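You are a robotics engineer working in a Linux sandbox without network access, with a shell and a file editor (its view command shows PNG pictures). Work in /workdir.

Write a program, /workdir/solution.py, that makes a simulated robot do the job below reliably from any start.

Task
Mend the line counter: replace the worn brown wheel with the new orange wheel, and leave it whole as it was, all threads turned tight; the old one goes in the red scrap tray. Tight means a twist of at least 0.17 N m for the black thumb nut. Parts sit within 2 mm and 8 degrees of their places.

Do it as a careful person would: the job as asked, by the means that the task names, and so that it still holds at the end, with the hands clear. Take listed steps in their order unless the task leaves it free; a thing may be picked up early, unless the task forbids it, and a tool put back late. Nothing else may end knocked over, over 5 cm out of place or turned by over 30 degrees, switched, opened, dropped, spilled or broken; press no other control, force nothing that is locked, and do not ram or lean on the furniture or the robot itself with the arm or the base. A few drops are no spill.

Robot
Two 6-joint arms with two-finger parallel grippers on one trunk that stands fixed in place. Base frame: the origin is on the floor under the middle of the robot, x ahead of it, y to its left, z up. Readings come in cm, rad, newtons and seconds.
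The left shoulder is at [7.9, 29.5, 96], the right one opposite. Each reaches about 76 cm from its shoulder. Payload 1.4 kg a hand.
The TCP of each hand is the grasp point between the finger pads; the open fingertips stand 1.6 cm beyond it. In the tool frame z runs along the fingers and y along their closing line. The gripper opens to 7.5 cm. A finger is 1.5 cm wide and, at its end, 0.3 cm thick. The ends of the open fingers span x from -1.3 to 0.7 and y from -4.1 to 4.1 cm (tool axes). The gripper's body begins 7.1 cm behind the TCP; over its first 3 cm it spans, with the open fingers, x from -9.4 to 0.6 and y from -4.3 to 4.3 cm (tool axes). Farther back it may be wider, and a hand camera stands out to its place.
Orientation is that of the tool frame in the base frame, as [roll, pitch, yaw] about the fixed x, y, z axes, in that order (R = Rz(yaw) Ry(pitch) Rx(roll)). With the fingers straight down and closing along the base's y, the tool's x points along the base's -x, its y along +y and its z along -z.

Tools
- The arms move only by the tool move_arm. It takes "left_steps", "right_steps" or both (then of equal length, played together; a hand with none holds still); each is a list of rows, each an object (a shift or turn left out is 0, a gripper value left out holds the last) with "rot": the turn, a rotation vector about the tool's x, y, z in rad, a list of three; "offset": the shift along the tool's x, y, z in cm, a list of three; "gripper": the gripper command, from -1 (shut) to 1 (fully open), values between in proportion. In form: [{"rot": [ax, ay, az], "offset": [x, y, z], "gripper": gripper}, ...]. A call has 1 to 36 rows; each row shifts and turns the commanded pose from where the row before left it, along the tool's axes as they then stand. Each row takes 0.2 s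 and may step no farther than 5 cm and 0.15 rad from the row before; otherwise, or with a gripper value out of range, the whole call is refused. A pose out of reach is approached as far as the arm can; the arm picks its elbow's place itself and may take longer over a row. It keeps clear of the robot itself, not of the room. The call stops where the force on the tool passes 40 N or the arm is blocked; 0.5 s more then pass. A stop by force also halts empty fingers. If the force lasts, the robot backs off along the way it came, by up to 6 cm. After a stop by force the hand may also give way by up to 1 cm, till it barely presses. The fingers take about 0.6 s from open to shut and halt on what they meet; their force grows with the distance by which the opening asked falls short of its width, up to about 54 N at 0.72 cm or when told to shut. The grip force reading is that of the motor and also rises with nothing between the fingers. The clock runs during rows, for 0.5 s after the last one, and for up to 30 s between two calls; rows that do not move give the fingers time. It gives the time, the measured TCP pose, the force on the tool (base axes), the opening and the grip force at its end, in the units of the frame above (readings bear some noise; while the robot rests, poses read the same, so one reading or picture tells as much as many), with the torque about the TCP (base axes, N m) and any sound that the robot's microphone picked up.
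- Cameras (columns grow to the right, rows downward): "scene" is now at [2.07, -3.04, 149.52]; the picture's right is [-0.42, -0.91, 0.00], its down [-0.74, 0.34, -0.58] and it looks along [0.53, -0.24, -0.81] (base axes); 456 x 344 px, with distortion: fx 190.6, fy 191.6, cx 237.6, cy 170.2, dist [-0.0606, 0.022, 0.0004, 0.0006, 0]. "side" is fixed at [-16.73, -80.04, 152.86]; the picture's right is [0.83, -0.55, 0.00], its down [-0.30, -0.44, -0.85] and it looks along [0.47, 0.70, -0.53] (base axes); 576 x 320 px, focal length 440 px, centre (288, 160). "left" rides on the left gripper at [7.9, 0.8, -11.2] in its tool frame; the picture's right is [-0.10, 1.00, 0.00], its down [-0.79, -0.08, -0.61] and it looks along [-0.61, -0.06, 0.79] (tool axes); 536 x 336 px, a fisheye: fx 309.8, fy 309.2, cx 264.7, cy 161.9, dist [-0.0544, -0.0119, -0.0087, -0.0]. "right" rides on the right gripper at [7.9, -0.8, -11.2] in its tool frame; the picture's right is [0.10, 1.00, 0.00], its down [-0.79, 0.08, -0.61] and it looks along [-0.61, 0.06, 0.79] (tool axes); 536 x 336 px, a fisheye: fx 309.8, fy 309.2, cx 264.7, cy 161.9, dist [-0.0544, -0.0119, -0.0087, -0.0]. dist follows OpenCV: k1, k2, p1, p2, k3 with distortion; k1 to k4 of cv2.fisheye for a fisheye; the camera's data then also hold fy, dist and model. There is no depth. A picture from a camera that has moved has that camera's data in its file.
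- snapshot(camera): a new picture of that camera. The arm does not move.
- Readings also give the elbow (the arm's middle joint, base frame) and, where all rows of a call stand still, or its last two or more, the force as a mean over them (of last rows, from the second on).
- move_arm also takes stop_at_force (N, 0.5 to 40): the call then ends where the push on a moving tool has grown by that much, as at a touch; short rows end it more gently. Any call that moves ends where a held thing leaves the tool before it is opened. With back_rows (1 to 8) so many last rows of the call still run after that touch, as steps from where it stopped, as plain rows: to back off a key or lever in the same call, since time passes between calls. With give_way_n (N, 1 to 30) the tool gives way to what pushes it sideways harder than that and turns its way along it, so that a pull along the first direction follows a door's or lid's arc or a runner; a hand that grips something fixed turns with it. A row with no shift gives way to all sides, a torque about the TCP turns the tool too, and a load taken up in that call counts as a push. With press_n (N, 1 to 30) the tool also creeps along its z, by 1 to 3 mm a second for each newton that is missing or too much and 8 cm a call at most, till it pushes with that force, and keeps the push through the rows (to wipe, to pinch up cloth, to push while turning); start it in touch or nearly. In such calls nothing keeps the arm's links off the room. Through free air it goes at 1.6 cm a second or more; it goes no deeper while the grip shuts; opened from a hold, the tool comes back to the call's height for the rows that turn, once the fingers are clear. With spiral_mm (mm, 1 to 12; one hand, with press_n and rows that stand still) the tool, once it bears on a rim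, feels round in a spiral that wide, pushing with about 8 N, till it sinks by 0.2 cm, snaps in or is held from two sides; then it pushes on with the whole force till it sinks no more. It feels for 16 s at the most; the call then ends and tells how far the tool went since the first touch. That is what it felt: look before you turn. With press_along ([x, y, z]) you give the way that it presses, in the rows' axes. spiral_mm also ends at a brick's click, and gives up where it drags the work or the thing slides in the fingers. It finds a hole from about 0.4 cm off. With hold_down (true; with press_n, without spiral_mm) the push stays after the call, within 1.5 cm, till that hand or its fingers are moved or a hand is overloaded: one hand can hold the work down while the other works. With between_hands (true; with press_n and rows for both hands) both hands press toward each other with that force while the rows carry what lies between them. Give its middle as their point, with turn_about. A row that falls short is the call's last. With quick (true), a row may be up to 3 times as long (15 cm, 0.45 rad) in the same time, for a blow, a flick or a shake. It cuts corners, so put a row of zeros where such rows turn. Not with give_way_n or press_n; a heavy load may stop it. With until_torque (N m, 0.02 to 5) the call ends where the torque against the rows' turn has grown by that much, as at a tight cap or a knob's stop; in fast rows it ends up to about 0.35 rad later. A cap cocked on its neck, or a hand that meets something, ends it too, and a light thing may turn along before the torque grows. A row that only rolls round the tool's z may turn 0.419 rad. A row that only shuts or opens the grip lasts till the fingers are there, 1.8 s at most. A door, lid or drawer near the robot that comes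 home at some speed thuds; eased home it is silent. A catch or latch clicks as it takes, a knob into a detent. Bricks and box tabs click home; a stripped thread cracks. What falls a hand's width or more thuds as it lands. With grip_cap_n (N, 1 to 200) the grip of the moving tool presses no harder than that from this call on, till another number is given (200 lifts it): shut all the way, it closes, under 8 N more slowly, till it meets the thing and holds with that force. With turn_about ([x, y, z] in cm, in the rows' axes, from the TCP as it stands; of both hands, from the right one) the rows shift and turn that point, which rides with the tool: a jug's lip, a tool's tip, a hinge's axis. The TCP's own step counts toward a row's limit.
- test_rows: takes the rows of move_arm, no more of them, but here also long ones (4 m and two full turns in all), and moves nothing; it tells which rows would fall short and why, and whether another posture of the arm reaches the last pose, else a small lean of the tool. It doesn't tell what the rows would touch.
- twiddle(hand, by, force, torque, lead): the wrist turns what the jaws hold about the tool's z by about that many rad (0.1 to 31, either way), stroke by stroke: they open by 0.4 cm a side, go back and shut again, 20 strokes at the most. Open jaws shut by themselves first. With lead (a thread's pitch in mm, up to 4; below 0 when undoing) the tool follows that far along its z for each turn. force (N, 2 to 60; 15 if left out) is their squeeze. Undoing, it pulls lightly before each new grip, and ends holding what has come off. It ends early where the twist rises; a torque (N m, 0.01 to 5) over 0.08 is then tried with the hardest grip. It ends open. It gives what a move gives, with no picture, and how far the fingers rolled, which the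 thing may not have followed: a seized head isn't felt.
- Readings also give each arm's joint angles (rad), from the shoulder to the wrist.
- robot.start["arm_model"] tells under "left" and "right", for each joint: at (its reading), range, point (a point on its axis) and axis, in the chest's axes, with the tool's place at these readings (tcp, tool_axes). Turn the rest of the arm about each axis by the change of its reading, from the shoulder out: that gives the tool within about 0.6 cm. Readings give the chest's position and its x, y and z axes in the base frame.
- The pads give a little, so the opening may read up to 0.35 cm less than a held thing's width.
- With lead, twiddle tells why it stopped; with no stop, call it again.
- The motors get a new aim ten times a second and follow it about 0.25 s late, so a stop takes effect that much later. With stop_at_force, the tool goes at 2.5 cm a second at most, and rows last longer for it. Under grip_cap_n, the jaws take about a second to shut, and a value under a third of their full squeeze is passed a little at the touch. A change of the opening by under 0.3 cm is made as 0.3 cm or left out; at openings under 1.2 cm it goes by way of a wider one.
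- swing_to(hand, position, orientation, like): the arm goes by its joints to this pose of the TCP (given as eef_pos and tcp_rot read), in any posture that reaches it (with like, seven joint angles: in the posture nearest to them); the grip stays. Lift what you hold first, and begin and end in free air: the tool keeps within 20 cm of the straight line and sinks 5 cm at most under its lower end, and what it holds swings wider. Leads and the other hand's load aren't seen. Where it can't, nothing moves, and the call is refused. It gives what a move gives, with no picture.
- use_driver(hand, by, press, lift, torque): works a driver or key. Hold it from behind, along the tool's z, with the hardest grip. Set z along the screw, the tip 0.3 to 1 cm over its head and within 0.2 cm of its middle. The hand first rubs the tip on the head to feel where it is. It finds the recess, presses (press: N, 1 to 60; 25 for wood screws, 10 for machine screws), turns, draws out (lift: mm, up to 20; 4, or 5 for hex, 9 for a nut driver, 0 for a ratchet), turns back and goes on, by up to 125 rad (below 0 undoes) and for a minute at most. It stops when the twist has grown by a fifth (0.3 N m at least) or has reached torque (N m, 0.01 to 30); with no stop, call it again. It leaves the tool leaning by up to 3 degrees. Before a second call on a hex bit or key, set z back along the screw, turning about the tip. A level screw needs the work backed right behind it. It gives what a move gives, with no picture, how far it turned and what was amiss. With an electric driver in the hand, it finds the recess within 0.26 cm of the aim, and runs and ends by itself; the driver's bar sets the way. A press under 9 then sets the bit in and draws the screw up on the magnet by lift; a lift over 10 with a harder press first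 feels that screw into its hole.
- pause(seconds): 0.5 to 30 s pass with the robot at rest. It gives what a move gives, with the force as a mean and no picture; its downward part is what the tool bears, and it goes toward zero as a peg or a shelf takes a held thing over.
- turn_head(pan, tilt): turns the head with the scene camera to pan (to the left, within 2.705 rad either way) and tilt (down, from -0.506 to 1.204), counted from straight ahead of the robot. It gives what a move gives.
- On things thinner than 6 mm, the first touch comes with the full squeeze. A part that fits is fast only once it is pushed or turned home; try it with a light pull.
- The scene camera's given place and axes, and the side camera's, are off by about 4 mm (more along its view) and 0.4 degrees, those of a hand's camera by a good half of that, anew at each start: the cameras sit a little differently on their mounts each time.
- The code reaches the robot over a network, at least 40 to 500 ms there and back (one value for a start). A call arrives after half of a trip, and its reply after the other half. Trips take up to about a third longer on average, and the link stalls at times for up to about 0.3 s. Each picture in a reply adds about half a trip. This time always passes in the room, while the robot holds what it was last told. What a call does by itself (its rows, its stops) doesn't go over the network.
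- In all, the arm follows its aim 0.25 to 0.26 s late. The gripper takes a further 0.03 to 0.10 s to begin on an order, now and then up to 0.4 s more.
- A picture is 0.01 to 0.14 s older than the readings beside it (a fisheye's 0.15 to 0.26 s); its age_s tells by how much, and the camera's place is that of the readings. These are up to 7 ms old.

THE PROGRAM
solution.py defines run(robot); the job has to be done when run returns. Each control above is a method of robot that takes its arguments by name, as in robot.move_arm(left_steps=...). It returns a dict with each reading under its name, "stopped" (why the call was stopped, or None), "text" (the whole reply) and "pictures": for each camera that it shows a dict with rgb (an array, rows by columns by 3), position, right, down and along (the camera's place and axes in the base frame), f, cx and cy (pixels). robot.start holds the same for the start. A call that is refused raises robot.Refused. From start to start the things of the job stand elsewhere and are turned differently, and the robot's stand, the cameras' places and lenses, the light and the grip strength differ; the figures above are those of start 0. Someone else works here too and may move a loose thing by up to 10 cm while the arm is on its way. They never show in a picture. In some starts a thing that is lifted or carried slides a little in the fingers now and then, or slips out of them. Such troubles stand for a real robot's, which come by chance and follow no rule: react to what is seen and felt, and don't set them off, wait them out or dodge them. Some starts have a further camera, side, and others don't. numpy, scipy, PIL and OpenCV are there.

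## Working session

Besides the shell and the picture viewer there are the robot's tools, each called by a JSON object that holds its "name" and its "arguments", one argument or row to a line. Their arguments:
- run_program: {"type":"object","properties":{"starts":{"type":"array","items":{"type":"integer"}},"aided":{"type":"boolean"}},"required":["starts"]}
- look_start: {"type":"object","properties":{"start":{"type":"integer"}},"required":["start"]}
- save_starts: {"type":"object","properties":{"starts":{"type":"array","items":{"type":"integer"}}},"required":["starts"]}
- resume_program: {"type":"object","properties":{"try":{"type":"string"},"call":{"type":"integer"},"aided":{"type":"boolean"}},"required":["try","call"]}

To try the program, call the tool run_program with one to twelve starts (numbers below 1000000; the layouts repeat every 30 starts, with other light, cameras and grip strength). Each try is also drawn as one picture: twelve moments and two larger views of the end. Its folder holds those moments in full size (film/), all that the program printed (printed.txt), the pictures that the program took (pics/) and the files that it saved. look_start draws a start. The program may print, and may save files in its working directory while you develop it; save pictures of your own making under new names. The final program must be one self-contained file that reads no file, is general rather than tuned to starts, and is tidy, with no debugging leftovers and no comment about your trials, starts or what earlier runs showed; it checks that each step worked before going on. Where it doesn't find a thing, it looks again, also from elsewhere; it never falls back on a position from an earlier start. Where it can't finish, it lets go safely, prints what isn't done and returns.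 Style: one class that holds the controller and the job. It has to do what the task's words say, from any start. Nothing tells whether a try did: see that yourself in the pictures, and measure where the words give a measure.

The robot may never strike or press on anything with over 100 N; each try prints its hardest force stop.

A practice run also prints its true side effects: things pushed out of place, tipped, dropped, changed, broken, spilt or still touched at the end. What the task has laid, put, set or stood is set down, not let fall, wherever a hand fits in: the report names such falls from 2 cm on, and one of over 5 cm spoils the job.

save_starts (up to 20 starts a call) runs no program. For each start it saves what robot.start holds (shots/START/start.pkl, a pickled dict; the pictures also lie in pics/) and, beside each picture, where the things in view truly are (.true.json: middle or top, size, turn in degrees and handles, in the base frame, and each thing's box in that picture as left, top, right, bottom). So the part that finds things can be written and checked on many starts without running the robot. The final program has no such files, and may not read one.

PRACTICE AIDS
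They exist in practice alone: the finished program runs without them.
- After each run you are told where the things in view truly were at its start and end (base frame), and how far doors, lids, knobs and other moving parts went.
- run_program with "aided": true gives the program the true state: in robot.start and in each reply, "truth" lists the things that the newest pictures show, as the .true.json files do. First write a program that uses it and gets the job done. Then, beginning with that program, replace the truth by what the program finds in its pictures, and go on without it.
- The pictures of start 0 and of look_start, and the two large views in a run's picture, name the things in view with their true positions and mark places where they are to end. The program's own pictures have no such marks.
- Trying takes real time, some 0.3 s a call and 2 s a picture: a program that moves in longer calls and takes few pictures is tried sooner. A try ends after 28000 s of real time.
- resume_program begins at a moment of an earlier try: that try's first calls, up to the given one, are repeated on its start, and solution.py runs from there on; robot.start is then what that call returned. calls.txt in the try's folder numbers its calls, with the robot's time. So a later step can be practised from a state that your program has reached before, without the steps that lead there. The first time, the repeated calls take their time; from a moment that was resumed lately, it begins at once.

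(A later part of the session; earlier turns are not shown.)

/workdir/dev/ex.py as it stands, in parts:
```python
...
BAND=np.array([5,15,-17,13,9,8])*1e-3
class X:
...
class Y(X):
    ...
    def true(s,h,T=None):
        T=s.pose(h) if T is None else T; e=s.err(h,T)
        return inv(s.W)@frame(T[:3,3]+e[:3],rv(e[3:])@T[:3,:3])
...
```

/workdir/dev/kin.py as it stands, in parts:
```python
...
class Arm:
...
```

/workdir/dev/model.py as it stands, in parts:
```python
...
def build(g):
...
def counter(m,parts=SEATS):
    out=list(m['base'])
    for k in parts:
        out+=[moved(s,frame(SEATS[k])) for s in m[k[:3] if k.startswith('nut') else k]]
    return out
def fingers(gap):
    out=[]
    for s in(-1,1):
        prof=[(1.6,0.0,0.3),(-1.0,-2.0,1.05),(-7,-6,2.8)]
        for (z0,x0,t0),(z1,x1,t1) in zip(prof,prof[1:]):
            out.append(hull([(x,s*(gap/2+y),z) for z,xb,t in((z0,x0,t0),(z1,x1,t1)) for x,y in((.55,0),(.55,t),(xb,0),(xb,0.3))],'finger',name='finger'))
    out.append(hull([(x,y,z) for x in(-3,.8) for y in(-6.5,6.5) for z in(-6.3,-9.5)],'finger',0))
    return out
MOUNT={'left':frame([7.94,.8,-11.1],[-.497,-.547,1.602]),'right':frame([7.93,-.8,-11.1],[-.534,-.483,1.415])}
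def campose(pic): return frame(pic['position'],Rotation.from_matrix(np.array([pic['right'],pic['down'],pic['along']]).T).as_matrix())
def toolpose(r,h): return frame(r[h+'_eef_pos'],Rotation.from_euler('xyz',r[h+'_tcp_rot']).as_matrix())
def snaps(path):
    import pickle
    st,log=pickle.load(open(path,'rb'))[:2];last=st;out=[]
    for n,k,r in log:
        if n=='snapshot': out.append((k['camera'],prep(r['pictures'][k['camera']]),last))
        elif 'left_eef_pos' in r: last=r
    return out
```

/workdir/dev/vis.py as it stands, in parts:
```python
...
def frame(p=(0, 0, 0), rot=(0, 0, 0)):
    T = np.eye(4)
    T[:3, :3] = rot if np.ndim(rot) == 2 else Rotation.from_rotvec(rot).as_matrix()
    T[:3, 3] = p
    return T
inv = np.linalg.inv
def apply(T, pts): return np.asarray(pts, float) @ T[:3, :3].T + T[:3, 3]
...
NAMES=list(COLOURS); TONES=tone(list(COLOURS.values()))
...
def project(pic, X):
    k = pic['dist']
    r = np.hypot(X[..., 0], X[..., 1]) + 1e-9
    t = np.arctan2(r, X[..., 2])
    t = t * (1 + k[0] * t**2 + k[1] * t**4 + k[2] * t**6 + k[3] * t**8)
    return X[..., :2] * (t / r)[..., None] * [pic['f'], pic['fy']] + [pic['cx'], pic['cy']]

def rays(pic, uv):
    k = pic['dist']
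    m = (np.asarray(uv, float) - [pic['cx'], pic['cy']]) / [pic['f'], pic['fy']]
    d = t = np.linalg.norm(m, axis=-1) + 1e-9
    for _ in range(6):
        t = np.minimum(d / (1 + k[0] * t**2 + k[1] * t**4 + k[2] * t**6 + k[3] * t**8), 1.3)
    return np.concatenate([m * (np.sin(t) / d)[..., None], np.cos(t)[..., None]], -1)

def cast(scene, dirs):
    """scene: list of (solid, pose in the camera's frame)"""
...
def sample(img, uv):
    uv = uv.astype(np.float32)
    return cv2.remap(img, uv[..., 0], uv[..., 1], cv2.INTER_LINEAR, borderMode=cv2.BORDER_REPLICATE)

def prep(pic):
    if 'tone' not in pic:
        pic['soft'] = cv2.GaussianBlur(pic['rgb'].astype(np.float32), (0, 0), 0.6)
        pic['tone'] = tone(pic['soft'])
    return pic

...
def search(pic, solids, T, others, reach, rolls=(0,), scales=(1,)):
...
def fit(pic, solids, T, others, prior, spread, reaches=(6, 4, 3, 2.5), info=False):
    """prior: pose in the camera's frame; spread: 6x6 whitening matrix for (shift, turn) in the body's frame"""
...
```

```bash
cd /workdir; for r in 011_start9 012_start2; do echo $r; sed -E "s/(stopped in row.*measured one'\}|None\{.*\})//; s/\[\(\[.*\], (-?[0-9.]+), ([0-9]+)\)\]/tilt \2/" runs/$r/printed.txt | cut -c1-170; done
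```

```text
011_start9
[0 0] A hover [0.61 1.23 4.85] down [-0.04 -0.44 -2.4 ] F 1.3 search [ 0.03 -1.46 -4.76] F 0.4 IN tilt 1
[0 0] B hover [ 0.54 -0.33  5.88] down [-1.12 -1.2  -4.47] F 2.6 IN tilt 0
[1.5 0. ] A hover [ 0.46 -0.46  6.06] down [ 4.03  0.27 -0.29] F 3.6 search [ 5.58  0.44 -0.22] F 0.5 OUT tilt 0
[1.5 0. ] B hover [ 2.11 -0.28  5.65] down [-0.26 -0.39 -3.19] F 5.8 IN tilt 1
[0.  1.5] A hover [-0.83  0.8   4.75] down [ 2.69  1.7  -0.43] F 2.9 search [ 4.15  1.79 -0.29] F 0.1 OUT tilt 1
[0.  1.5] B hover [-0.47  0.16  4.14] down [-2.05  0.32 -9.51] F 1.7 IN tilt 1
[-1.5  0. ] A hover [-3.46 -1.46  2.28] down [-0.99 -0.5  -4.55] F 1.0 IN tilt 0
[-1.5  0. ] B hover [-2.07 -0.21  4.16] down [-1.48 -0.37 -8.06] F 1.1 IN tilt 0
[-0.  -1.5] A hover [-1.58 -1.31  3.48] down [-0.73 -1.28 -3.46] F 0.6 IN tilt 1
[-0.  -1.5] B hover [-0.9  -2.02  4.47] down [-1.32 -1.12 -7.94] F 1.9 IN tilt 1
[3. 0.] A hover [ 1.22 -0.07  5.85] down [ 5.69  1.   -0.34] F 3.2 search [ 7.08  0.59 -0.53] F 1.0 OUT tilt 0
[3. 0.] B hover [ 1.75 -0.34  5.33] down [ 1.88 -0.07 -0.94] F 5.1 t17.1  search [ 4.69 -0.67  1.1 ] F 7.2 OUT tilt 6
[0. 3.] A hover [0.28 3.13 6.32] down [ 1.7   2.79 -0.6 ] F 3.8 search [4.95 3.02 0.49] F 0.9 OUT tilt 1
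[0. 3.] B hover [-1.47  2.64  4.84] down [-0.88  1.   -3.23] F 3.7 IN tilt 1
[-3.  0.] A hover [-5.73 -1.04  2.2 ] down [-0.95 -0.23 -3.83] F 0.5 IN tilt 1
[-3.  0.] B hover [-3.46  0.27  3.41] down [-3.96  0.26 -0.85] F 7.4 t3.9  search [ -1.12  -0.12 -27.91] F 1.6 IN tilt 0
[-0. -3.] A hover [-0.23 -2.38  5.88] down [ 0.8  -1.53 -1.94] F 2.0 search [ 0.3  -2.11 -6.53] F 0.7 IN tilt 2
[-0. -3.] B hover [-1.54 -3.61  3.5 ] down [-2.01 -3.25 -1.08] F 5.6 t14.9  search [ -0.05  -0.74 -26.91] F 3.0 IN tilt 5
[4.5 0. ] A hover [ 3.97 -0.74  5.53] down [ 7.22  0.56 -0.5 ] F 3.4 search [ 7.91  0.15 -0.61] F 0.5 OUT tilt 1
[4.5 0. ] B hover [ 4.15 -0.59  6.24] down [ 3.22 -0.21 -1.52] F 4.7 t17.1  search [ 5.8  -0.94  0.56] F 7.1 OUT tilt 5
[0.  4.5] A hover [-1.33  3.47  4.95] down [ 2.88  4.16 -0.13] F 1.9 search [ 4.43  4.67 -0.33] F 0.1 OUT tilt 1
[0.  4.5] B hover [-0.13  4.72  6.12] down [-1.68  3.48 -1.04] F 6.5 t16.9  search [1.21 2.63 0.78] F 7.7 OUT tilt 5
[-4.5  0. ] A hover [-4.27  0.58  5.91] down [-1.21 -0.05 -4.22] F 0.2 IN tilt 1
[-4.5  0. ] B hover [-5.36 -1.96  3.94] down [-1.85  0.7  -3.66] F 3.1 IN tilt 1
[-0.  -4.5] A hover [-1.08 -4.19  3.02] down [ 2.02 -3.41 -0.21] F 1.7 search [ 3.85 -4.27 -0.32] F -0.4 OUT tilt 1
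[-0.  -4.5] B hover [-1.12 -5.08  3.63] down [-0.78 -4.6  -1.34] F 5.6 t16.9  search [ 1.49 -3.83  0.21] F 7.4 OUT tilt 6
012_start2
[0 0] A hover [-2.96 -0.21 -0.37] down [-1.01  0.12 -7.49] F -0.9 IN tilt 0
[0 0] B hover [-2.48  1.24  0.45] down [ -1.43  -0.59 -11.05] F -0.1 IN tilt 0
[1.5 0. ] A hover [-1.91  0.75  1.66] down [-0.83  0.21 -7.59] F -0.9 IN tilt 0
[1.5 0. ] B hover [-2.95  1.06  0.43] down [ -1.18  -0.18 -12.51] F 0.8 IN tilt 0
[0.  1.5] A hover [-4.26  2.83  0.74] down [-0.71  0.57 -5.82] F -0.2 IN tilt 0
[0.  1.5] B hover [-4.03  2.31  0.34] down [ -0.97   0.31 -10.73] F 0.4 IN tilt 0
[-1.5  0. ] A hover [-4.76  0.62  0.55] down [-0.99  0.12 -8.13] F -0.6 IN tilt 1
[-1.5  0. ] B hover [-4.82  0.89  0.43] down [-3.64  1.24 -0.84] F 8.8 t6.4  search [ -0.73  -0.02 -19.18] F 1.7 IN tilt 0
[-0.  -1.5] A hover [-3.09 -0.07  0.12] down [-1.38 -0.4  -7.09] F -0.5 IN tilt 0
[-0.  -1.5] B hover [-3.85  0.42  1.44] down [ -1.94  -0.86 -11.38] F 0.2 IN tilt 0
[3. 0.] A hover [-0.31  1.03  0.24] down [-0.64  0.71 -8.02] F -0.6 IN tilt 0
[3. 0.] B hover [-2.27  1.12  0.11] down [ -0.82   0.34 -12.31] F 0.7 IN tilt 0
[0. 3.] A hover [-2.66  3.02  0.08] down [-1.4   3.68 -0.5 ] F 5.6 search [-0.3   1.09 -8.37] F -0.3 IN tilt 1
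[0. 3.] B hover [-3.96  3.81  0.07] down [-3.21  3.08 -1.12] F 9.4 t7.8  search [ -1.31  -0.34 -19.34] F 1.3 IN tilt 1
[-3.  0.] A hover [-6.3   0.82  0.12] down [-1.44 -0.09 -6.8 ] F 0.0 IN tilt 1
[-3.  0.] B hover [-6.89  1.4   0.23] down [-5.92  1.35 -1.14] F 8.7 t6.4  search [ -0.84   0.34 -19.34] F 0.7 IN tilt 1
[-0. -3.] A hover [-4.06 -0.68  1.01] down [-1.58 -0.34 -8.84] F -1.2 IN tilt 0
[-0. -3.] B hover [-3.14  0.1  -0.1 ] down [ -1.82  -1.33 -11.53] F -0.2 IN tilt 0
[4.5 0. ] A hover [1.29 0.26 1.77] down [ 2.55 -0.17 -0.37] F 4.0 search [ 6.64 -1.18 -0.28] F 1.3 OUT tilt 1
[4.5 0. ] B hover [0.98 0.54 2.49] down [ -1.13   0.31 -13.04] F -0.2 IN tilt 0
[0.  4.5] A hover [-4.33  5.64  0.08] down [-1.51  4.43 -0.53] F 3.3 search [ 1.72  3.46 -0.44] F 2.7 OUT tilt 1
[0.  4.5] B hover [-3.58  5.34  0.29] down [-2.79  4.8  -1.3 ] F 8.5 t16.8  search [-2.21  2.38 -0.81] F 6.9 OUT tilt 2
[-4.5  0. ] A hover [-8.41  1.79  0.94] down [-6.1   2.02 -0.79] F 3.1 search [-1.03 -0.08 -5.36] F -0.6 IN tilt 1
[-4.5  0. ] B hover [-8.78  1.53 -0.17] down [-7.62  1.62 -1.04] F 8.5 t16.9  search [-4.81  3.37 -0.77] F 6.5 OUT tilt 4
[-0.  -4.5] A hover [-3.42 -1.82  0.08] down [-1.54 -1.41 -9.06] F -1.1 IN tilt 0
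[-0.  -4.5] B hover [-3.49 -2.28 -0.72] down [ -2.24  -1.75 -12.56] F 0.3 IN tilt 0
```

```bash
cd /workdir
cat > /tmp/rep.py <<'E'
import sys,pickle; sys.path.insert(0,'/workdir/dev')
from model import *
from kin import *
np.set_printoptions(precision=1,suppress=True,linewidth=200)
m=build(G); out={}
for run,W in (('009_start2',frame([46.5,9.5,74])),('009_start9',frame([46.5,-10.5,74]))):
    st=pickle.load(open(f'/workdir/runs/{run}/log.pkl','rb'))[0]; rows=[]
    for h,pic,last in snaps(f'/workdir/runs/{run}/log.pkl'):
        M=inv(MOUNT[h]); C=counter(m,pic['on']); oth=[(f,M) for f in fingers(last[h+'_finger_gap'])]
        T=search(pic,C,pic['guess'],oth,14 if rows else 30)
        T,good,o,H=fit(pic,C,T,oth,T,np.diag([1,1,1,10,10,10.]),(6,4,3,2.5))
        a=Arm(st,h); q=np.array(last[h+'_joint angles'])[a.k]
        rows.append(dict(h=h,T=T,H=H,good=good,n=len(o['P']),cam=campose(pic),q=q,held=last[h+'_gripper_force']>5,gap=last[h+'_finger_gap'],F=last[h+'_contact_force']))
    out[run]=(W,st['arm_model'],{k:st[k] for k in('arm_model','chest axes','chest position')},rows)
pickle.dump(out,open('/tmp/rep.pkl','wb'))
for run,(W,_,_,rows) in out.items():
    print(run)
    for r in rows[::1 if run.endswith('2') else 100]:
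        tool=r['cam']@inv(MOUNT[r['h']]); U=W@inv(r['T'])@inv(MOUNT[r['h']]); tip=[.25,0,1.6]
        p=apply(inv(W)@U,tip); B=np.c_[np.eye(3),-np.cross(np.eye(3),p)]; sd=np.sqrt(np.diag(B@inv(r['H']+np.eye(6)*1e-3)@B.T))
        print(p,'err',(apply(U,tip)-apply(tool,tip))*10,np.degrees(Rot.from_matrix(U[:3,:3]@tool[:3,:3].T).as_rotvec()),'sd',sd*10,'%.2f'%r['good'],r['n'],'held' if r['held'] else '')
E
python3 /tmp/rep.py
```

```text
009_start2
[-4.4  0.3 13.3] err [-0.4  1.4  2.2] [-1.4  0.1  1.8] sd [0.4 0.2 0.2] 0.98 510 
[-0.2  5.5 10.4] err [0.7 0.8 2. ] [-1.5 -1.2  1.9] sd [0.1 0.2 0.3] 0.98 294 
[-0.4  5.4 10.5] err [-2.8 -1.5  3.6] [-0.5 -1.2  2. ] sd [0.1 0.2 0.2] 0.84 432 
[0.1 5.5 9.6] err [ 0.3 -1.3  2.5] [-1.3 -0.3  1.9] sd [0.2 0.1 0.2] 0.93 523 held
[-7.7  7.5  2. ] err [-0.3 -0.4  3.2] [-1.2 -0.1  2. ] sd [0.4 0.3 0.3] 0.76 295 held
[-7.2  7.1  0.5] err [0.9 0.3 3.2] [-1.4 -0.1  1.9] sd [0.5 0.3 0.4] 0.81 197 
[-8.   7.4  3.7] err [0.2 0.5 2.9] [-1.5 -0.3  1.9] sd [0.3 0.3 0.3] 0.83 323 
[ 0.2 -5.5 10.5] err [1.7 1.6 2.2] [-1.8 -0.7  1.9] sd [0.2 0.2 0.2] 0.93 417 
[-0.4 -6.  10.4] err [-3.1 -0.5  3.2] [-0.5 -0.7  1.7] sd [0.1 0.2 0.3] 0.92 254 
[-0.1 -5.9  9.2] err [-0.5 -1.7  1.2] [-1.2 -0.3  2. ] sd [0.2 0.1 0.2] 0.93 483 held
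[-7.5 -6.5  1.9] err [0.2 0.1 1.6] [-1.4  0.1  1.8] sd [0.3 0.3 0.3] 0.80 328 held
[-7.2 -7.1  0.7] err [0.7 1.2 2. ] [-1.4  0.4  1.8] sd [0.4 0.2 0.4] 0.85 240 
[-7.9 -6.5  3.2] err [-0.3  1.7 -0.6] [-1.   0.4  2. ] sd [0.3 0.3 0.3] 0.83 365 
[-3.2 -0.3 11.4] err [-1.1 -1.4  1.7] [-1.3 -0.4  1.8] sd [0.3 0.2 0.2] 0.97 493 
[-0.6 -0.  10.3] err [-1.5 -1.7  2.3] [-1.2 -0.2  1.7] sd [0.2 0.1 0.1] 0.96 487 
[-0.2  0.   7. ] err [ 0.1 -0.7  2.2] [-1.3 -0.7  1.6] sd [0.1 0.1 0.1] 0.90 600 
[-0.3 -0.   7.1] err [-0.3 -0.7  2.1] [-1.4 -0.5  1.6] sd [0.1 0.1 0.1] 0.90 568 held
[-0.1  0.   8.6] err [ 1.9 -0.6  1.4] [-1.3  1.6  1.9] sd [0.2 0.2 0.2] 0.55 449 held
[-13.5   0.3   2.9] err [-2.1 -3.2  4.7] [-0.4  0.7  3.5] sd [0.9 2.8 0.9] 0.86 161 held
[-12.9  -0.1   1.8] err [-2.6 -2.2  5.5] [-0.8  0.8  3.3] sd [0.9 2.2 0.7] 0.85 196 
[-13.4   0.3   4.8] err [-1.2 -3.3  4.2] [-0.5  0.5  3.3] sd [0.7 2.2 0.7] 0.83 213 
[-3.3 -0.2 12.2] err [-1.3 -1.6  3.4] [-1.4 -0.2  1.6] sd [0.3 0.3 0.2] 0.92 375 
[-0.5  0.   8. ] err [-1.8 -0.4  3. ] [-1.3 -0.1  1.6] sd [0.1 0.1 0.1] 0.91 457 
[ 0.1 -0.1  4.8] err [ 0.4 -0.2  2.5] [-1.4 -0.2  1.7] sd [0.1 0.1 0.1] 0.86 546 
[ 0.1 -0.   4.8] err [ 0.4 -0.   2.4] [-1.4 -0.2  1.7] sd [0.1 0.1 0.1] 0.89 526 held
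[-0.7  0.4  7.5] err [-0.2 -0.   0.9] [-1.3 -0.2  1.7] sd [0.1 0.1 0.1] 0.82 501 held
[-7.6  2.7  1.7] err [-0.  -0.   2.8] [-1.4  0.1  1.9] sd [0.3 0.3 0.3] 0.84 205 held
[-7.2  1.4  0.5] err [-1.2 -1.9  4.1] [-1.   0.3  2.4] sd [0.4 0.5 0.3] 0.83 253 
[-8.3  2.3  3.2] err [-2.  -2.5  3.3] [-0.9  0.3  2.3] sd [0.4 0.6 0.4] 0.82 255 
[-3.4 -0.3 12.1] err [-1.1 -1.4  2.7] [-1.5 -0.2  1.6] sd [0.3 0.4 0.2] 0.95 387 
[-0.5 -0.2  7. ] err [-1.1 -1.   3. ] [-1.3 -0.2  1.6] sd [0.1 0.1 0.1] 0.93 503 
[ 0.1 -0.2  3.8] err [ 0.4 -0.8  2.1] [-1.4 -0.1  1.5] sd [0.1 0.1 0.1] 0.88 602 
[0.1 0.  3.8] err [ 0.4 -0.2  2.3] [-1.4 -0.1  1.6] sd [0.1 0.1 0.1] 0.89 579 held
[-0.4  0.3  7.7] err [0.8 0.4 1.9] [-1.4 -0.3  1.7] sd [0.1 0.1 0.1] 0.88 462 held
[-7.7 -2.   1.6] err [-0.6 -0.3  2.3] [-1.3  0.4  1.7] sd [0.3 0.5 0.3] 0.77 208 held
[-7.2 -2.4  0.5] err [-0.7  1.4  4. ] [-1.9  0.8  1.3] sd [0.5 0.5 0.4] 0.92 192 
[-7.9 -1.8  3.2] err [-0.   1.3  1.8] [-1.6  0.6  1.6] sd [0.3 0.6 0.4] 0.89 225 
[-3.3 -0.2 12.2] err [-1.7 -0.7  3. ] [-1.4 -0.1  1.6] sd [0.3 0.4 0.3] 0.94 360 
[-0.5 -0.1  5.5] err [ 0.4 -1.   2.6] [-1.3 -0.1  1.5] sd [0.1 0.1 0.1] 0.93 487 
[-0.2 -0.1  2.1] err [ 0.4 -0.5  2.2] [-1.3  0.1  1.7] sd [0.1 0.1 0.1] 0.92 479 
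[-0.2 -0.   2.1] err [ 0.6 -0.2  2.2] [-1.4  0.1  1.6] sd [0.1 0.1 0.1] 0.88 484 held
[-0.6  0.2  7.6] err [ 0.8 -0.7  2. ] [-1.5 -0.2  1.6] sd [0.2 0.2 0.1] 0.72 330 held
[-13.4  12.2   1.8] err [-0.7 -0.   4.9] [-1.3  0.1  1.8] sd [1.4 1.2 1.5] 0.83 101 held
[-12.7  11.8   0.6] err [0.7 1.  5.2] [-1.3  0.2  1.6] sd [1.2 0.8 1.2] 0.80 103 
[-13.6  12.2   4. ] err [-0.1  0.1  6.5] [-1.3  0.2  1.6] sd [1.1 0.9 1.2] 0.74 129 
[-0.1  0.3  8.3] err [0.5 1.2 2.6] [-1.5 -0.2  1.6] sd [0.2 0.2 0.2] 0.91 289 
[-3.   0.2  8.6] err [ 1.5 -0.5  3.3] [-1.6  0.1  1.6] sd [0.3 0.3 0.2] 0.92 262 
[-0.3  5.5  9.1] err [-0.4 -1.3  3.1] [-1.5 -0.7  1.5] sd [0.3 0.2 0.2] 0.90 293 
[ 0.  -5.4  9.3] err [0.8 1.3 2.3] [-1.5 -0.1  1.8] sd [0.3 0.2 0.2] 0.93 250 
[-0.5 -0.4  9.4] err [-2.4 -2.3  2.6] [-0.7 -0.4  2.2] sd [0.2 0.2 0.3] 0.97 272 
[ 0.1  0.2 10.4] err [1.1 3.2 1.9] [-1.8 -0.7  1.7] sd [0.2 0.2 0.3] 0.96 285 
[0.1 0.3 3.5] err [1.2 1.4 1.7] [-1.3  0.   2. ] sd [0.1 0.1 0.1] 0.97 354 
[-3.2  0.3 14.9] err [0.9 0.5 2.4] [-1.4 -0.   1.7] sd [0.5 0.6 0.4] 0.91 207 
[-9.6  0.3 13.7] err [ 1.1 -0.6  2.3] [-0.9 -0.1  2.2] sd [0.4 0.9 0.5] 0.95 251 
009_start9
[-4.2 -0.4 13.8] err [-2.9 -3.9  1.4] [ 1.1  1.7 -2.6] sd [0.4 0.3 0.2] 0.96 480 
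```

```bash
cd /workdir; python3 - <<'E'
import sys,pickle; sys.path.insert(0,'/workdir/dev')
from model import *
np.set_printoptions(precision=1,suppress=True,linewidth=200)
for run in('009_start2','009_start9'):
  for i,(h,pic,last) in enumerate(snaps(f'/workdir/runs/{run}/log.pkl')):
    if 21<=i<=41:
        tool=campose(pic)@inv(MOUNT[h]); print(i,(tool-toolpose(last,h))[:3,3]*10,pic.get('age_s'),end=' | ')
  print()
print([k for k in pic])
E
```

```text
21 [ 0.8  0.1 -0.3] 0.213 | 22 [ 1.1 -0.5  0.2] 0.23 | 23 [ 0.3  0.4 -0. ] 0.223 | 24 [-0.1 -0.2 -0.1] 0.226 | 25 [ 0.2 -0.8  0.6] 0.214 | 26 [-0.1  0.2 -0. ] 0.235 | 27 [ 0.  -0.1 -0.1] 0.224 | 28 [-0.1  0.1  0.2] 0.211 | 29 [ 0.  -0.2  0.3] 0.23 | 30 [ 0.1  0.  -0.1] 0.22 | 31 [-0.2 -0.1  0.3] 0.233 | 32 [ 0.1 -0.1  0. ] 0.22 | 33 [ 0.  -0.3  0.1] 0.23 | 34 [ 0.8  0.9 -0. ] 0.241 | 35 [ 0.2  0.2 -0.2] 0.216 | 36 [-0.3 -0.1  0. ] 0.22 | 37 [ 0.9 -0.2  0.1] 0.238 | 38 [-0.3 -0.1  0.3] 0.228 | 39 [-0.1 -0.   0. ] 0.222 | 40 [-0.1  0.   0.1] 0.24 | 41 [-0.4 -0.1 -0.2] 0.209 | 
21 [-0.1 -0.   0.2] 0.216 | 22 [ 0.6 -0.2  0.5] 0.216 | 23 [0.  0.2 0.1] 0.219 | 24 [-0.1  0.2 -0. ] 0.209 | 25 [ 0.  -0.2 -0.1] 0.21 | 26 [ 0.5 -0.4 -0.1] 0.206 | 27 [-0.2 -0.3  0.1] 0.227 | 28 [-0.  -0.1 -0.1] 0.217 | 29 [-0.1  0.1  0.3] 0.215 | 30 [-0.2  0.1 -0.1] 0.198 | 31 [ 0.1 -0.7  0.4] 0.212 | 32 [ 0.  -0.2  0.3] 0.206 | 33 [0.2 0.  0.2] 0.213 | 34 [-0.1  0.1 -0. ] 0.205 | 35 [-0.1  0.   0. ] 0.217 | 36 [-0.  -0.2  0.4] 0.224 | 37 [ 0.4 -0.5  0.1] 0.215 | 38 [-0.1 -0.2 -0.1] 0.212 | 39 [ 0.1 -0.1 -0. ] 0.206 | 40 [-0.1 -0.3 -0. ] 0.209 | 41 [-0.2 -0.4  0.2] 0.219 | 
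['position', 'right', 'down', 'along', 'f', 'cx', 'cy', 'fy', 'dist', 'model', 'age_s', 'rgb', 'soft', 'tone', 'guess', 'on']
```

```bash
cd /workdir
cat > /tmp/col.py <<'E'
import sys,pickle,json,glob; sys.path.insert(0,'/workdir/dev')
from model import *
np.set_printoptions(precision=2,suppress=True,linewidth=200)
def proj(pic,X):
    if pic.get('model')=='fisheye': return project(pic,X)
    return cv2.projectPoints(X.reshape(-1,1,3),np.zeros(3),np.zeros(3),np.array([[pic['f'],0,pic['cx']],[0,pic['fy'],pic['cy']],[0,0,1]]),np.array(pic['dist']))[0].reshape(-1,2)
st=pickle.load(open('shots/0/start.pkl','rb')); print({c:(p.get('model'),p.get('dist')) for c,p in st['pictures'].items()})
rows=[];sheet_=[]
for s in range(30):
    st=pickle.load(open(f'shots/{s}/start.pkl','rb')); pic=prep(st['pictures']['scene'])
    g=np.stack(np.meshgrid(np.arange(80,20,-.4),np.arange(35,-45,-.4),[74.],indexing='ij'),-1)[:,:,0]
    uv=proj(pic,apply(inv(campose(pic)),g.reshape(-1,3))).reshape(*g.shape[:2],2)
    t=sample(pic['tone'],uv); d=t-TONES[0]; w=(abs(d[...,1])<.5)&(abs(d[...,2])<.3)&(abs(d[...,0])<.6)
    r=[np.median(t[w],0),t[w].std(0)]
    for c in('left','right'):
        t=prep(st['pictures'][c])['tone'];d=t-TONES[0]; w=(abs(d[...,1])<.5)&(abs(d[...,2])<.3)&(abs(d[...,0])<.6); r.append(np.median(t[w],0))
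    rows.append(np.concatenate(r))
rows=np.array(rows); print(rows.min(0));print(np.median(rows,0));print(rows.max(0))
print(dict(zip(NAMES,TONES.round(2).tolist())))
# tones of the model's solids in the hand pictures, relative to wood
m=build(G); out=pickle.load(open('/tmp/rep.pkl','rb')); acc={}
for run in out:
    for (h,pic,last),r in zip(snaps(f'/workdir/runs/{run}/log.pkl'),out[run][3]):
        if r['held'] or r['good']<.85: continue
        sc=[(s,r['T']) for s in counter(m,pic['on'])]+[(f,inv(MOUNT[h])) for f in fingers(r['gap'])]
        uv=np.stack(np.meshgrid(np.arange(0,536,3),np.arange(0,336,3)),-1).reshape(-1,2); which=cast(sc,rays(pic,uv))[1]
        t=pic['tone'][uv[:,1],uv[:,0]]; d=t-TONES[0]; w=(abs(d[...,1])<.5)&(abs(d[...,2])<.3)&(abs(d[...,0])<.6)&(which<0); ref=np.median(t[w],0)
        acc.setdefault((run,'wood'),[]).append(t[w]-ref+TONES[0])
        for i,(s,_) in enumerate(sc): acc.setdefault((run,s['name']),[]).append(t[which==i]-ref+TONES[0])
for k,v in sorted(acc.items(),key=lambda a:a[0][::-1]):
    v=np.vstack(v)
    if len(v)>50 and k[1] in('wood','plate','bridge','nut','old','hub','gear','spacer','roller','post','posttop','finger'): print(k,np.percentile(v,15,0),np.median(v,0),np.percentile(v,85,0))
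E
python3 /tmp/col.py
```

```text
{'scene': ('radial', array([-0.06,  0.02,  0.  ,  0.  ,  0.  ])), 'right': ('fisheye', array([-0.05, -0.01, -0.01, -0.  ])), 'left': ('fisheye', array([-0.05, -0.01, -0.01, -0.  ])), 'side': (None, None)}
[4.55 0.38 0.38 0.11 0.08 0.04 4.6  0.36 0.37 4.66 0.32 0.37]
[4.72 0.52 0.47 0.17 0.1  0.07 4.84 0.5  0.47 4.83 0.51 0.47]
[4.92 0.66 0.52 0.22 0.13 0.09 5.02 0.73 0.54 5.05 0.64 0.5 ]
{'wood': [4.690000057220459, 0.800000011920929, 0.6399999856948853], 'green': [4.559999942779541, -0.6700000166893005, 0.30000001192092896], 'steel': [4.679999828338623, 0.12999999523162842, 0.14000000059604645], 'black': [3.630000114440918, 0.23000000417232513, 0.03999999910593033], 'white': [5.300000190734863, 0.2199999988079071, 0.11999999731779099], 'brown': [4.269999980926514, 1.0399999618530273, 0.550000011920929], 'orange': [4.550000190734863, 2.0799999237060547, 1.7200000286102295], 'brass': [4.320000171661377, 1.3700000047683716, 1.7300000190734863], 'red': [4.010000228881836, 4.559999942779541, 0.23000000417232513], 'finger': [3.7100000381469727, 0.41999998688697815, 0.11999999731779099], 'bore': [4.019999980926514, 0.20999999344348907, 0.10999999940395355], 'shiny': [5.159999847412109, 0.14000000059604645, 0.019999999552965164], 'hub': [5.039999961853027, 0.12999999523162842, 0.029999999329447746]}
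('009_start2', 'bridge') [ 4.21 -0.55  0.28] [ 4.49 -0.51  0.3 ] [ 4.61 -0.35  0.34]
('009_start9', 'bridge') [ 4.09 -0.56  0.3 ] [ 4.48 -0.48  0.32] [ 4.6  -0.32  0.36]
('009_start2', 'finger') [3.44 0.3  0.17] [3.64 0.36 0.22] [3.79 0.45 0.29]
('009_start9', 'finger') [3.39 0.24 0.18] [3.62 0.32 0.24] [3.83 0.41 0.32]
('009_start2', 'gear') [3.73 0.98 0.92] [4.2  1.23 1.51] [4.37 1.54 1.62]
('009_start9', 'gear') [3.57 1.02 1.06] [4.22 1.16 1.53] [4.43 1.69 1.72]
('009_start2', 'hub') [4.53 0.22 0.11] [4.75 0.25 0.14] [4.91 0.32 0.17]
('009_start9', 'hub') [4.56 0.23 0.15] [4.78 0.26 0.17] [4.95 0.33 0.21]
('009_start2', 'nut') [3.03 0.13 0.06] [3.54 0.21 0.1 ] [3.74 0.35 0.24]
('009_start9', 'nut') [2.88 0.08 0.08] [3.56 0.18 0.14] [3.77 0.33 0.27]
('009_start2', 'old') [3.77 0.29 0.42] [4.03 0.8  0.53] [4.26 1.11 0.58]
('009_start9', 'old') [3.71 0.25 0.48] [4.04 0.77 0.55] [4.26 1.1  0.6 ]
('009_start2', 'plate') [ 4.17 -0.54  0.24] [ 4.54 -0.44  0.28] [ 4.74 -0.21  0.31]
('009_start9', 'plate') [ 4.19 -0.54  0.27] [ 4.55 -0.44  0.3 ] [ 4.73 -0.24  0.34]
('009_start2', 'post') [ 4.22 -0.31  0.2 ] [ 4.48 -0.01  0.24] [4.64 0.39 0.3 ]
('009_start9', 'post') [ 4.25 -0.31  0.21] [ 4.51 -0.01  0.25] [4.66 0.41 0.33]
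('009_start2', 'posttop') [4.68 0.18 0.09] [4.87 0.21 0.12] [5.07 0.33 0.18]
('009_start9', 'posttop') [4.75 0.19 0.12] [4.9  0.24 0.15] [5.07 0.34 0.2 ]
('009_start2', 'roller') [4.71 0.18 0.15] [4.96 0.24 0.18] [5.27 0.34 0.23]
('009_start9', 'roller') [4.55 0.18 0.19] [4.92 0.27 0.22] [5.2  0.34 0.3 ]
('009_start2', 'spacer') [4.58 0.25 0.15] [4.97 0.27 0.17] [5.2  0.38 0.21]
('009_start9', 'spacer') [4.43 0.26 0.19] [4.96 0.29 0.2 ] [5.18 0.36 0.26]
('009_start2', 'wood') [4.51 0.76 0.59] [4.69 0.8  0.64] [4.83 0.86 0.69]
('009_start9', 'wood') [4.48 0.75 0.59] [4.69 0.8  0.64] [4.83 0.85 0.7 ]
```

```bash
cd /workdir; cat > dev/lib.py <<'E'
"""Replaces the worn wheel of a line counter.

The head camera maps the table. The hand cameras then fit a model of the counter and its parts to
the edges in their pictures, which tells where the hands truly are and how a part sits in the fingers.

Lengths are in cm and angles in rad. Poses are 4 x 4 matrices and, unless they are called "read",
lie in the counter's frame: origin on the table under the axle, x away from the robot, y along the bridge.
"""
from itertools import product
from types import SimpleNamespace

import cv2
import numpy as np
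from numpy.linalg import inv, norm
from scipy.spatial import ConvexHull
from scipy.spatial.transform import Rotation


# ---------------------------------------------------------------- poses and kinematics

def frame(shift=(0, 0, 0), turn=(0, 0, 0)):
    """A pose from a position and a rotation vector or matrix."""
    pose = np.eye(4)
    pose[:3, :3] = turn if np.ndim(turn) == 2 else cv2.Rodrigues(np.array(turn, float))[0]
    pose[:3, 3] = shift
    return pose


def level(point, yaw=0.0):
    return frame(point, (0, 0, yaw))


def apply(pose, points):
    return np.asarray(points, float) @ pose[:3, :3].T + pose[:3, 3]


def turn_of(pose):
    return cv2.Rodrigues(np.ascontiguousarray(pose[:3, :3]))[0][:, 0]


def twist_of(pose):
    return np.r_[pose[:3, 3], turn_of(pose)]


def yaw_of(pose):
    """Heading of a part or of the hand, told by its y axis."""
    return np.arctan2(-pose[0, 1], pose[1, 1])


def wrap(angle):
    return (angle + np.pi) % (2 * np.pi) - np.pi


def line(start, end, step, turn_step):
    """Evenly spaced poses after start, up to and including end."""
    shift, turn = end[:3, 3] - start[:3, 3], turn_of(inv(start) @ end)
    count = max(1, int(np.ceil(max(norm(shift) / step, norm(turn) / turn_step))))
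    return [frame(shift * part) @ start @ frame(turn=turn * part) for part in np.arange(1, count + 1) / count]


def forward(arm, joints):
    """The read pose of the tool, and the twist about the base's origin that each joint gives it."""
    pose, points, axes = np.eye(4), [], []
    for point, axis, angle in zip(arm.points, arm.axes, joints - arm.home):
        points.append(apply(pose, point))
        axes.append(pose[:3, :3] @ axis)
        link = frame(turn=axis * angle)
        link[:3, 3] = point - link[:3, :3] @ point
        pose = pose @ link
    return pose @ arm.home_pose, np.c_[np.cross(points, axes), axes].T


def solve(arm, pose, joints):
    """Joint angles for a read pose, and their least distance from a limit (negative if out of reach)."""
    scale = np.array([1, 1, 1, 20, 20, 20])
    for _ in range(25):
        reached, twists = forward(arm, joints)
        miss = np.r_[pose[:3, 3] - reached[:3, 3], turn_of(pose @ inv(reached))] * scale
        if norm(miss) < 0.002:
            return joints, min((joints - arm.limits[0]).min(), (arm.limits[1] - joints).min())
        slope = about(reached[:3, 3]) @ twists * scale[:, None]
        step = np.linalg.solve(slope.T @ slope + 0.5 * np.eye(6), slope.T @ miss)
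        joints = np.clip(joints + step / max(1, np.abs(step).max() / 0.4), *arm.limits)
    return joints, -1.0


def about(point):
    """Turns a twist about the origin into the same motion told at this point."""
    matrix = np.eye(6)
    matrix[:3, 3:] = np.cross(point, np.eye(3))
    return matrix


# ---------------------------------------------------------------- what things look like

# Tones (see tone) relative to that of the table's wood.
PALETTE = {'wood': (0, 0, 0), 'green': (-0.18, -1.27, -0.34), 'black': (-1.15, -0.6, -0.52),
           'white': (0.4, -0.52, -0.46), 'brown': (-0.65, 0.1, -0.08), 'brass': (-0.35, 0.45, 0.95),
           'orange': (-0.05, 1.6, 1.0), 'red': (-0.65, 3.0, -0.3), 'cloth': (0, -1.3, 0.7),
           'steel': (-0.2, -0.7, -0.42), 'bright': (0.2, -0.56, -0.49), 'finger': (-1.06, -0.46, -0.41)}
COLOURS, TONES = list(PALETTE), np.array(list(PALETTE.values()))
WOOD_TONE = np.array([4.8, 0.5, 0.47])


def solid(colour, corners, fitted=True):
    """A convex body. One that is not fitted only hides what lies behind it."""
    hull = ConvexHull(corners)
    planes = hull.equations
    face, corner = np.nonzero(hull.neighbors > np.arange(len(planes))[:, None])
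    faces = planes[np.c_[face, hull.neighbors[face, corner]]]
    edges = hull.points[np.c_[hull.simplices[face, (corner + 1) % 3], hull.simplices[face, (corner + 2) % 3]]]
    sharp = (faces[:, 0, :3] * faces[:, 1, :3]).sum(1) < 1 - 1e-8
    middle = hull.points.mean(0)
    return SimpleNamespace(colour=COLOURS.index(colour), fitted=fitted, edges=edges[sharp], faces=faces[sharp],
                           planes=np.unique(planes.round(7), axis=0), middle=middle,
                           radius=norm(hull.points - middle, axis=1).max())


def rod(colour, at, radius, low, high, bevel=0.0, half=(0, 0), fitted=True):
    """An upright cylinder; with half, a block whose corners are rounded with that radius."""
    count = 32 if radius > 0.75 else 16
    angles = (np.arange(count) + 0.5) * 2 * np.pi / count
    ring = np.c_[np.cos(angles), np.sin(angles)]
    rings = [(radius, low), (radius, high - bevel), (radius - bevel, high)]
    corners = [np.c_[np.sign(ring) * half + ring * r * (1 + 3.3 / count ** 2), np.full(count, z)] for r, z in rings]
    return solid(colour, np.vstack(corners) + at, fitted)


def stand():
    """The fixed part of the counter: plate, roller, axle, screws and posts."""
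    origin = np.zeros(3)
    solids = [rod('green', (0.75, 0, 0), 0.02, 0, 1.2, half=(4.8, 7.46)), rod('white', (3.67, 0, 0), 0.8, 1.85, 3.32),
              rod('steel', origin, 0.8, 1.2, 1.72, fitted=False), rod('bright', origin, 0.8, 1.72, 1.75),
              rod('steel', origin, 0.4, 1.2, 6.08, fitted=False), rod('bright', origin, 0.4, 6.08, 6.18, 0.09)]
    solids += [rod('bright', (x, y, 0), 0.28, 1.2, 1.5, 0.05) for x, y in product((-3.17, 4.67), (-6.5, 6.5))]
    for at in (0, -5.8, 0), (0, 5.8, 0):
        solids += [rod('steel', at, 0.7, 1.2, 5.54, fitted=False), rod('bright', at, 0.7, 5.54, 5.56),
                   rod('bright', at, 0.26, 5.6, 7.52, 0.08)]
    return solids


def shape(name, at=(0, 0, 0)):
    """The solids of a loose thing that has the middle of its underside at this point."""
    if 'nut' in name:
        return [rod('black', at, 1.26, 0.42, 1.4, 0.05), rod('black', at, 0.7, 0, 0.42, fitted=False)]
    if 'wheel' in name:
        return [rod(PARTS[name].colour, at, 2.6, 0, 1.6, 0.07), rod('bright', at, 1.8, 1.59, 1.61)]
    if name == 'bridge':
        return [rod('green', at, 0.82, 0, 1, half=(0.68, 6.18)), rod('black', at, 0.15, 1, 2.8, 0.1, (1.23, 1.82)),
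                rod('white', np.add(at, (0.285, 0, 0)), 0.01, 2.8, 2.81, half=(0.56, 1.52))]
    if name == 'tray':
        return [rod('red', at, 0.8, 0, 3, half=(5.2, 4.2))]
    return [rod(PARTS[name].colour, at, PARTS[name].radius, 0, 1)]


def fingers(gap):
    """The fingers and the gripper's body, in the tool frame."""
    sections = [(1.69, 0.56, -0.66, 0.3, 0.01), (-0.91, 0.6, -2.83, 0.69, 0.07), (-3.91, 0.95, -4.65, 1.52, 0.07),
                (-7.1, 1.2, -6.5, 2.9, 0.07)]
    solids = [solid('finger', list(product((-9.4, 1), (-4.3, 4.3), (-6.6, -13))), False)]
    for side, index in product((-1, 1), range(3)):
        corners = [(x, side * (gap / 2 + y), z) for z, front, back, thick, inset in sections[index:index + 2]
                   for x, y in ((front, inset), (front, thick), (back, inset), (back, 0.3))]
        solids.append(solid('finger', corners, index < 2))
    return solids


def edge_points(solids):
    """Points all along the edges of these solids."""
    edges = np.vstack([s.edges for s in solids])
    points = edges[:, :1] + (edges[:, 1:] - edges[:, :1]) * np.linspace(0, 1, 20)[:, None]
    return np.unique((points.reshape(-1, 3) / 0.2).round(), axis=0) * 0.2


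def part(colour, radius, height, hold=0.0, seat=(0, 0, 0), pin=6.2):
    """hold: height of the fingertips over its underside; pin: height of the top of its axle or stud."""
    return SimpleNamespace(colour=colour, radius=radius, height=height, hold=hold, seat=np.array(seat, float), pin=pin)


PARTS = {'left nut': part('black', 1.26, 1.4, 0.4, (0, 5.8, 6.6), 7.5),
         'right nut': part('black', 1.26, 1.4, 0.4, (0, -5.8, 6.6), 7.5),
         'bridge': part('green', 2.0, 2.8, 1.4, (0, 0, 5.6), 7.5),
         'gear': part('brass', 1.47, 1.0, 0.2, (0, 0, 4.4)),
         'spacer': part('white', 0.85, 1.0, 0.2, (0, 0, 3.4)),
         'old wheel': part('brown', 2.6, 1.6, 0.3, (0, 0, 1.8)),
         'new wheel': part('orange', 2.6, 1.6, 0.3, (0, 0, 1.8)),
         'tray': part('red', 6.0, 3.0)}


# ---------------------------------------------------------------- fitting solids to a picture

def tone(rgb):
    """Log brightness and two log colour ratios: light and colour cast only add to these."""
    log = np.log(rgb + 10)
    return np.stack([log.mean(-1), 3 * (log[..., 0] - log[..., 1]), 1.5 * (log[..., 1] - log[..., 2])], -1)


def project(pic, points):
    """Pixels of points given in the camera's frame."""
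    k = pic.dist
    off = np.hypot(points[..., 0], points[..., 1]) + 1e-9
    if pic.model == 'fisheye':
        t = np.arctan2(off, points[..., 2])
        t = t * (1 + k[0] * t ** 2 + k[1] * t ** 4 + k[2] * t ** 6 + k[3] * t ** 8)
    else:
        t = off / np.maximum(points[..., 2], 1e-3)
        t = t * (1 + k[0] * t ** 2 + k[1] * t ** 4 + k[4] * t ** 6)
    return points[..., :2] * (t / off)[..., None] * (pic.f, pic.fy) + (pic.cx, pic.cy)


def rays(pic, pixels):
    """Unit directions of a hand camera's pixels."""
    k = pic.dist
    flat = (pixels - (pic.cx, pic.cy)) / (pic.f, pic.fy)
    off = t = norm(flat, axis=-1) + 1e-9
    for _ in range(6):
        t = np.minimum(off / (1 + k[0] * t ** 2 + k[1] * t ** 4 + k[2] * t ** 6 + k[3] * t ** 8), 1.3)
    return np.concatenate([flat * (np.sin(t) / off)[..., None], np.cos(t)[..., None]], -1)


def in_view(pic, points, pixels):
    height, width = pic.rgb.shape[:2]
    inside = ((pixels > 3) & (pixels < (width - 4, height - 4))).all(-1)
    return inside & (points[..., 2] > 0.5 * norm(points, axis=-1))


def sample(image, pixels):
    pixels = pixels.astype(np.float32)
    return cv2.remap(image, pixels[..., 0], pixels[..., 1], cv2.INTER_LINEAR, borderMode=cv2.BORDER_REPLICATE)


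def cast(scene, directions):
    """Depth and index (-1 for none) of the first of the (solid, pose in the camera's frame) that each ray hits."""
    depth, which = np.full(len(directions), np.inf), np.full(len(directions), -1)
    for index, (body, pose) in enumerate(scene):
        middle = apply(pose, body.middle)
        near = np.nonzero(middle @ middle - (directions @ middle) ** 2 < body.radius ** 2)[0]
        normals = body.planes[:, :3] @ pose[:3, :3].T
        along = directions[near] @ normals.T
        reach = (normals @ pose[:3, 3] - body.planes[:, 3]) / np.where(np.abs(along) < 1e-9, 1e-9, along)
        enter = np.where(along < 0, reach, -np.inf).max(1)
        hit = (enter > 0) & (enter < np.where(along >= 0, reach, np.inf).min(1)) & (enter < depth[near])
        depth[near[hit]], which[near[hit]] = enter[hit], index
    return depth, which


def outline(pic, solids, pose, others, step=2.5):
    """The points of the solids' silhouettes that ought to show, with the step in tone across each."""
    eye, marks = inv(pose)[:, 3], []
    for index, body in enumerate(solids):
        facing = body.faces @ eye > 0
        edges = body.edges[facing[:, 0] != facing[:, 1]]
        if not body.fitted or not len(edges):
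            continue
        ends = project(pic, apply(pose, edges))
        length = norm(ends[:, 1] - ends[:, 0], axis=1) + 1e-9
        total = np.cumsum(length)
        at = np.arange(step / 2, total[-1], step)
        edge = np.searchsorted(total, at)
        along = edges[edge, 0] - edges[edge, 1]
        points = edges[edge, 1] + along * ((total[edge] - at) / length[edge])[:, None]
        marks.append(np.c_[points, along / norm(along, axis=1)[:, None], body.middle - points, np.full(len(at), index)])
    marks = np.vstack(marks)
    points, owner = marks[:, :3], marks[:, 9]
    seen = apply(pose, points)
    pixels = project(pic, seen)
    tangent, inward = (project(pic, apply(pose, points + 0.01 * marks[:, k:k + 3])) - pixels for k in (3, 6))
    normals = tangent[:, ::-1] * (1, -1) / (norm(tangent, axis=1)[:, None] + 1e-12)
    normals *= -np.sign((inward * normals).sum(1))[:, None]
    scene = [(body, pose) for body in solids] + others
    across = np.array([-1.5, -0.4, 0.4, 1.5, -4.5, 4.5])[:, None, None]
    depth, which = (a.reshape(6, -1) for a in cast(scene, rays(pic, pixels + across * normals).reshape(-1, 3)))
    colour = np.array([body.colour for body, _ in scene] + [0])[which]
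    finger = colour == COLOURS.index('finger')
    keep = (in_view(pic, seen, pixels) & (which[1] == owner) & (depth[2] > norm(seen, axis=1) - 0.3)
            & (colour[0] == colour[1]) & (colour[1] != colour[2]) & (colour[2] == colour[3])
            & (finger[1] | ~finger.any(0)))
    return SimpleNamespace(points=points[keep], pixels=pixels[keep], normals=normals[keep], share=keep.mean(),
                           steps=(TONES[colour[2]] - TONES[colour[1]])[keep])


def likeness(change, steps):
    """How much of the expected step in tone a change holds."""
    size = norm(steps, axis=-1)
    along = (change * steps).sum(-1) / size
    return np.maximum(along - 0.5 * np.sqrt(np.maximum((change ** 2).sum(-1) - along ** 2, 0)), 0) / size


def match(pic, edge, reach):
    """For each outline point: how far out along its normal the picture's edge lies, and how clear that is."""
    def profile(image, offsets):
        return sample(image, edge.pixels[:, None] + offsets[..., None] * edge.normals[:, None])

    offsets = np.arange(-reach - 1.5, reach + 1.51, 0.5)
    tones, offsets = profile(pic.tone, offsets), offsets[3:-3]
    score = likeness(tones[:, 6:] - tones[:, :-6], edge.steps[:, None])
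    rows = np.arange(len(score))
    best = (np.sqrt(score) * np.exp(-0.5 * (offsets / reach) ** 2)).argmax(1)
    for way in (1, -1) * 4:
        beside = np.clip(best + way, 0, len(offsets) - 1)
        best = np.where(score[rows, beside] > score[rows, best], beside, best)
    found, window = offsets[best], np.arange(-2, 2.01, 0.5)
    for _ in range(2):
        rgb = profile(pic.soft, found[:, None] + window)
        jump, shade = rgb[:, -1] - rgb[:, 0], rgb.mean(1) / norm(rgb.mean(1), axis=1, keepdims=True).clip(1)
        contrast = jump - 0.8 * shade * (jump * shade).sum(1, keepdims=True)
        slope = np.maximum(np.diff((rgb * contrast[:, None]).sum(2), axis=1), 0) ** 2 + 1e-9
        found = found + slope @ (window[1:] - 0.25) / slope.sum(1)
    score = score[rows, best]
    return found, np.clip(score / 0.35, 0, 1) * (score > 0.12)


def search(pic, solids, pose, others, reach, rolls=(0,), scales=(1,)):
    """Slides, rolls and scales the outline over the picture to where it matches best."""
    edge = outline(pic, solids, pose, others, step=4)
    if len(edge.points) < 6:
        return pose
    pitch = 2 if reach <= 24 else 3
    tones = cv2.GaussianBlur(pic.tone, (0, 0), pitch / 2)
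    shifts = np.array(list(product(np.arange(-reach, reach + 0.1, pitch), repeat=2)))
    middle = apply(pose, edge.points.mean(0))
    view, across, options = middle / norm(middle), pitch * edge.normals[:, None], []
    for roll, scale in product(rolls, scales):
        tried = frame(middle * (scale - 1), view * roll) @ pose
        pixels = project(pic, apply(tried, edge.points))[:, None] + shifts
        score = likeness(sample(tones, pixels + across) - sample(tones, pixels - across), edge.steps[:, None])
        score = np.minimum(score, 0.5).sum(0) * (1 - 0.15 * (shifts ** 2).sum(1) / reach ** 2)
        swing = np.cross(view, rays(pic, project(pic, middle) + shifts[score.argmax()]))
        options.append((score.max(), frame(turn=swing) @ tried))
    return max(options, key=lambda option: option[0])[1]


def fit(pic, solids, pose, others, prior, spread):
    """Refines a pose in the camera's frame; spread is the prior's doubt in each shift and turn of the body.

    Gives the pose, the share of the visible outline that matches (good), the share that is visible,
    the number of matched points and the information matrix of the match."""
    stiffness = np.diag(1 / np.square(spread))
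    for reach in 6, 4, 3, 2.5:
        edge = outline(pic, solids, pose, others)
        if len(edge.points) < 8:
            return SimpleNamespace(pose=prior, good=0.0, share=0.0, count=0, information=np.zeros((6, 6)))
        found, clear = match(pic, edge, reach)
        goal = edge.pixels + found[:, None] * edge.normals
        for cut in reach * np.array([1.5, 1, 0.7, 0.7]):
            seen = apply(pose, edge.points)
            pixels = project(pic, seen)
            miss = ((goal - pixels) * edge.normals).sum(1)
            slope = np.stack([((project(pic, seen + 0.01 * axis) - pixels) * edge.normals).sum(1) / 0.01
                              for axis in pose[:3, :3].T], 1)
            slope = np.c_[slope, np.cross(edge.points, slope)]
            weight = clear * np.maximum(1 - (miss / cut) ** 2, 0) ** 2
            information = slope.T @ (slope * weight[:, None])
            pull = slope.T @ (weight * miss) - stiffness @ twist_of(inv(prior) @ pose)
            pose = pose @ frame(*np.split(np.linalg.solve(information + stiffness, pull), 2))
    matched = (clear > 0) & (np.abs(miss) < 1.3)
    return SimpleNamespace(pose=pose, good=matched.mean(), share=edge.share, count=matched.sum(), information=information)
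E
python3 - <<'E'
import sys,pickle,json,glob; sys.path.insert(0,'/workdir/dev')
from lib import *
np.set_printoptions(precision=2,suppress=True,linewidth=200)
print(about([1,2,3.])@[0,0,0,0,0,1.], np.cross([0,0,1.],[1,2,3]))
acc={}
for s in range(30):
    st=pickle.load(open(f'shots/{s}/start.pkl','rb'))
    for c in('scene','left','right'):
        t=tone(cv2.GaussianBlur(st['pictures'][c]['rgb'].astype(np.float32),(0,0),.6))-WOOD_TONE
        w=(abs(t)<(.6,.5,.3)).all(-1); t-=np.median(t[w],0)
        for th in json.load(open(glob.glob(f'shots/{s}/pics/*{c}.true.json')[0]))['things']:
            if th['name'] in('new orange wheel','red scrap tray'):
                b=[v for k,v in th.items() if 'box' in k][0]; p=t[max(int(b[1]),0):int(b[3]),max(int(b[0]),0):int(b[2])].reshape(-1,3)
                acc.setdefault((th['name'],c=='scene'),[]).append(p[p[:,1]>.7])
for k,v in acc.items():
    v=np.vstack(v); print(k,np.percentile(v,10,0),np.median(v,0),np.percentile(v,90,0))
E
```

```text
[-2.  1.  0.  0.  0.  1.] [-2.  1.  0.]Traceback (most recent call last):
  File "<stdin>", line 13, in <module>
IndexError: list index out of range
```

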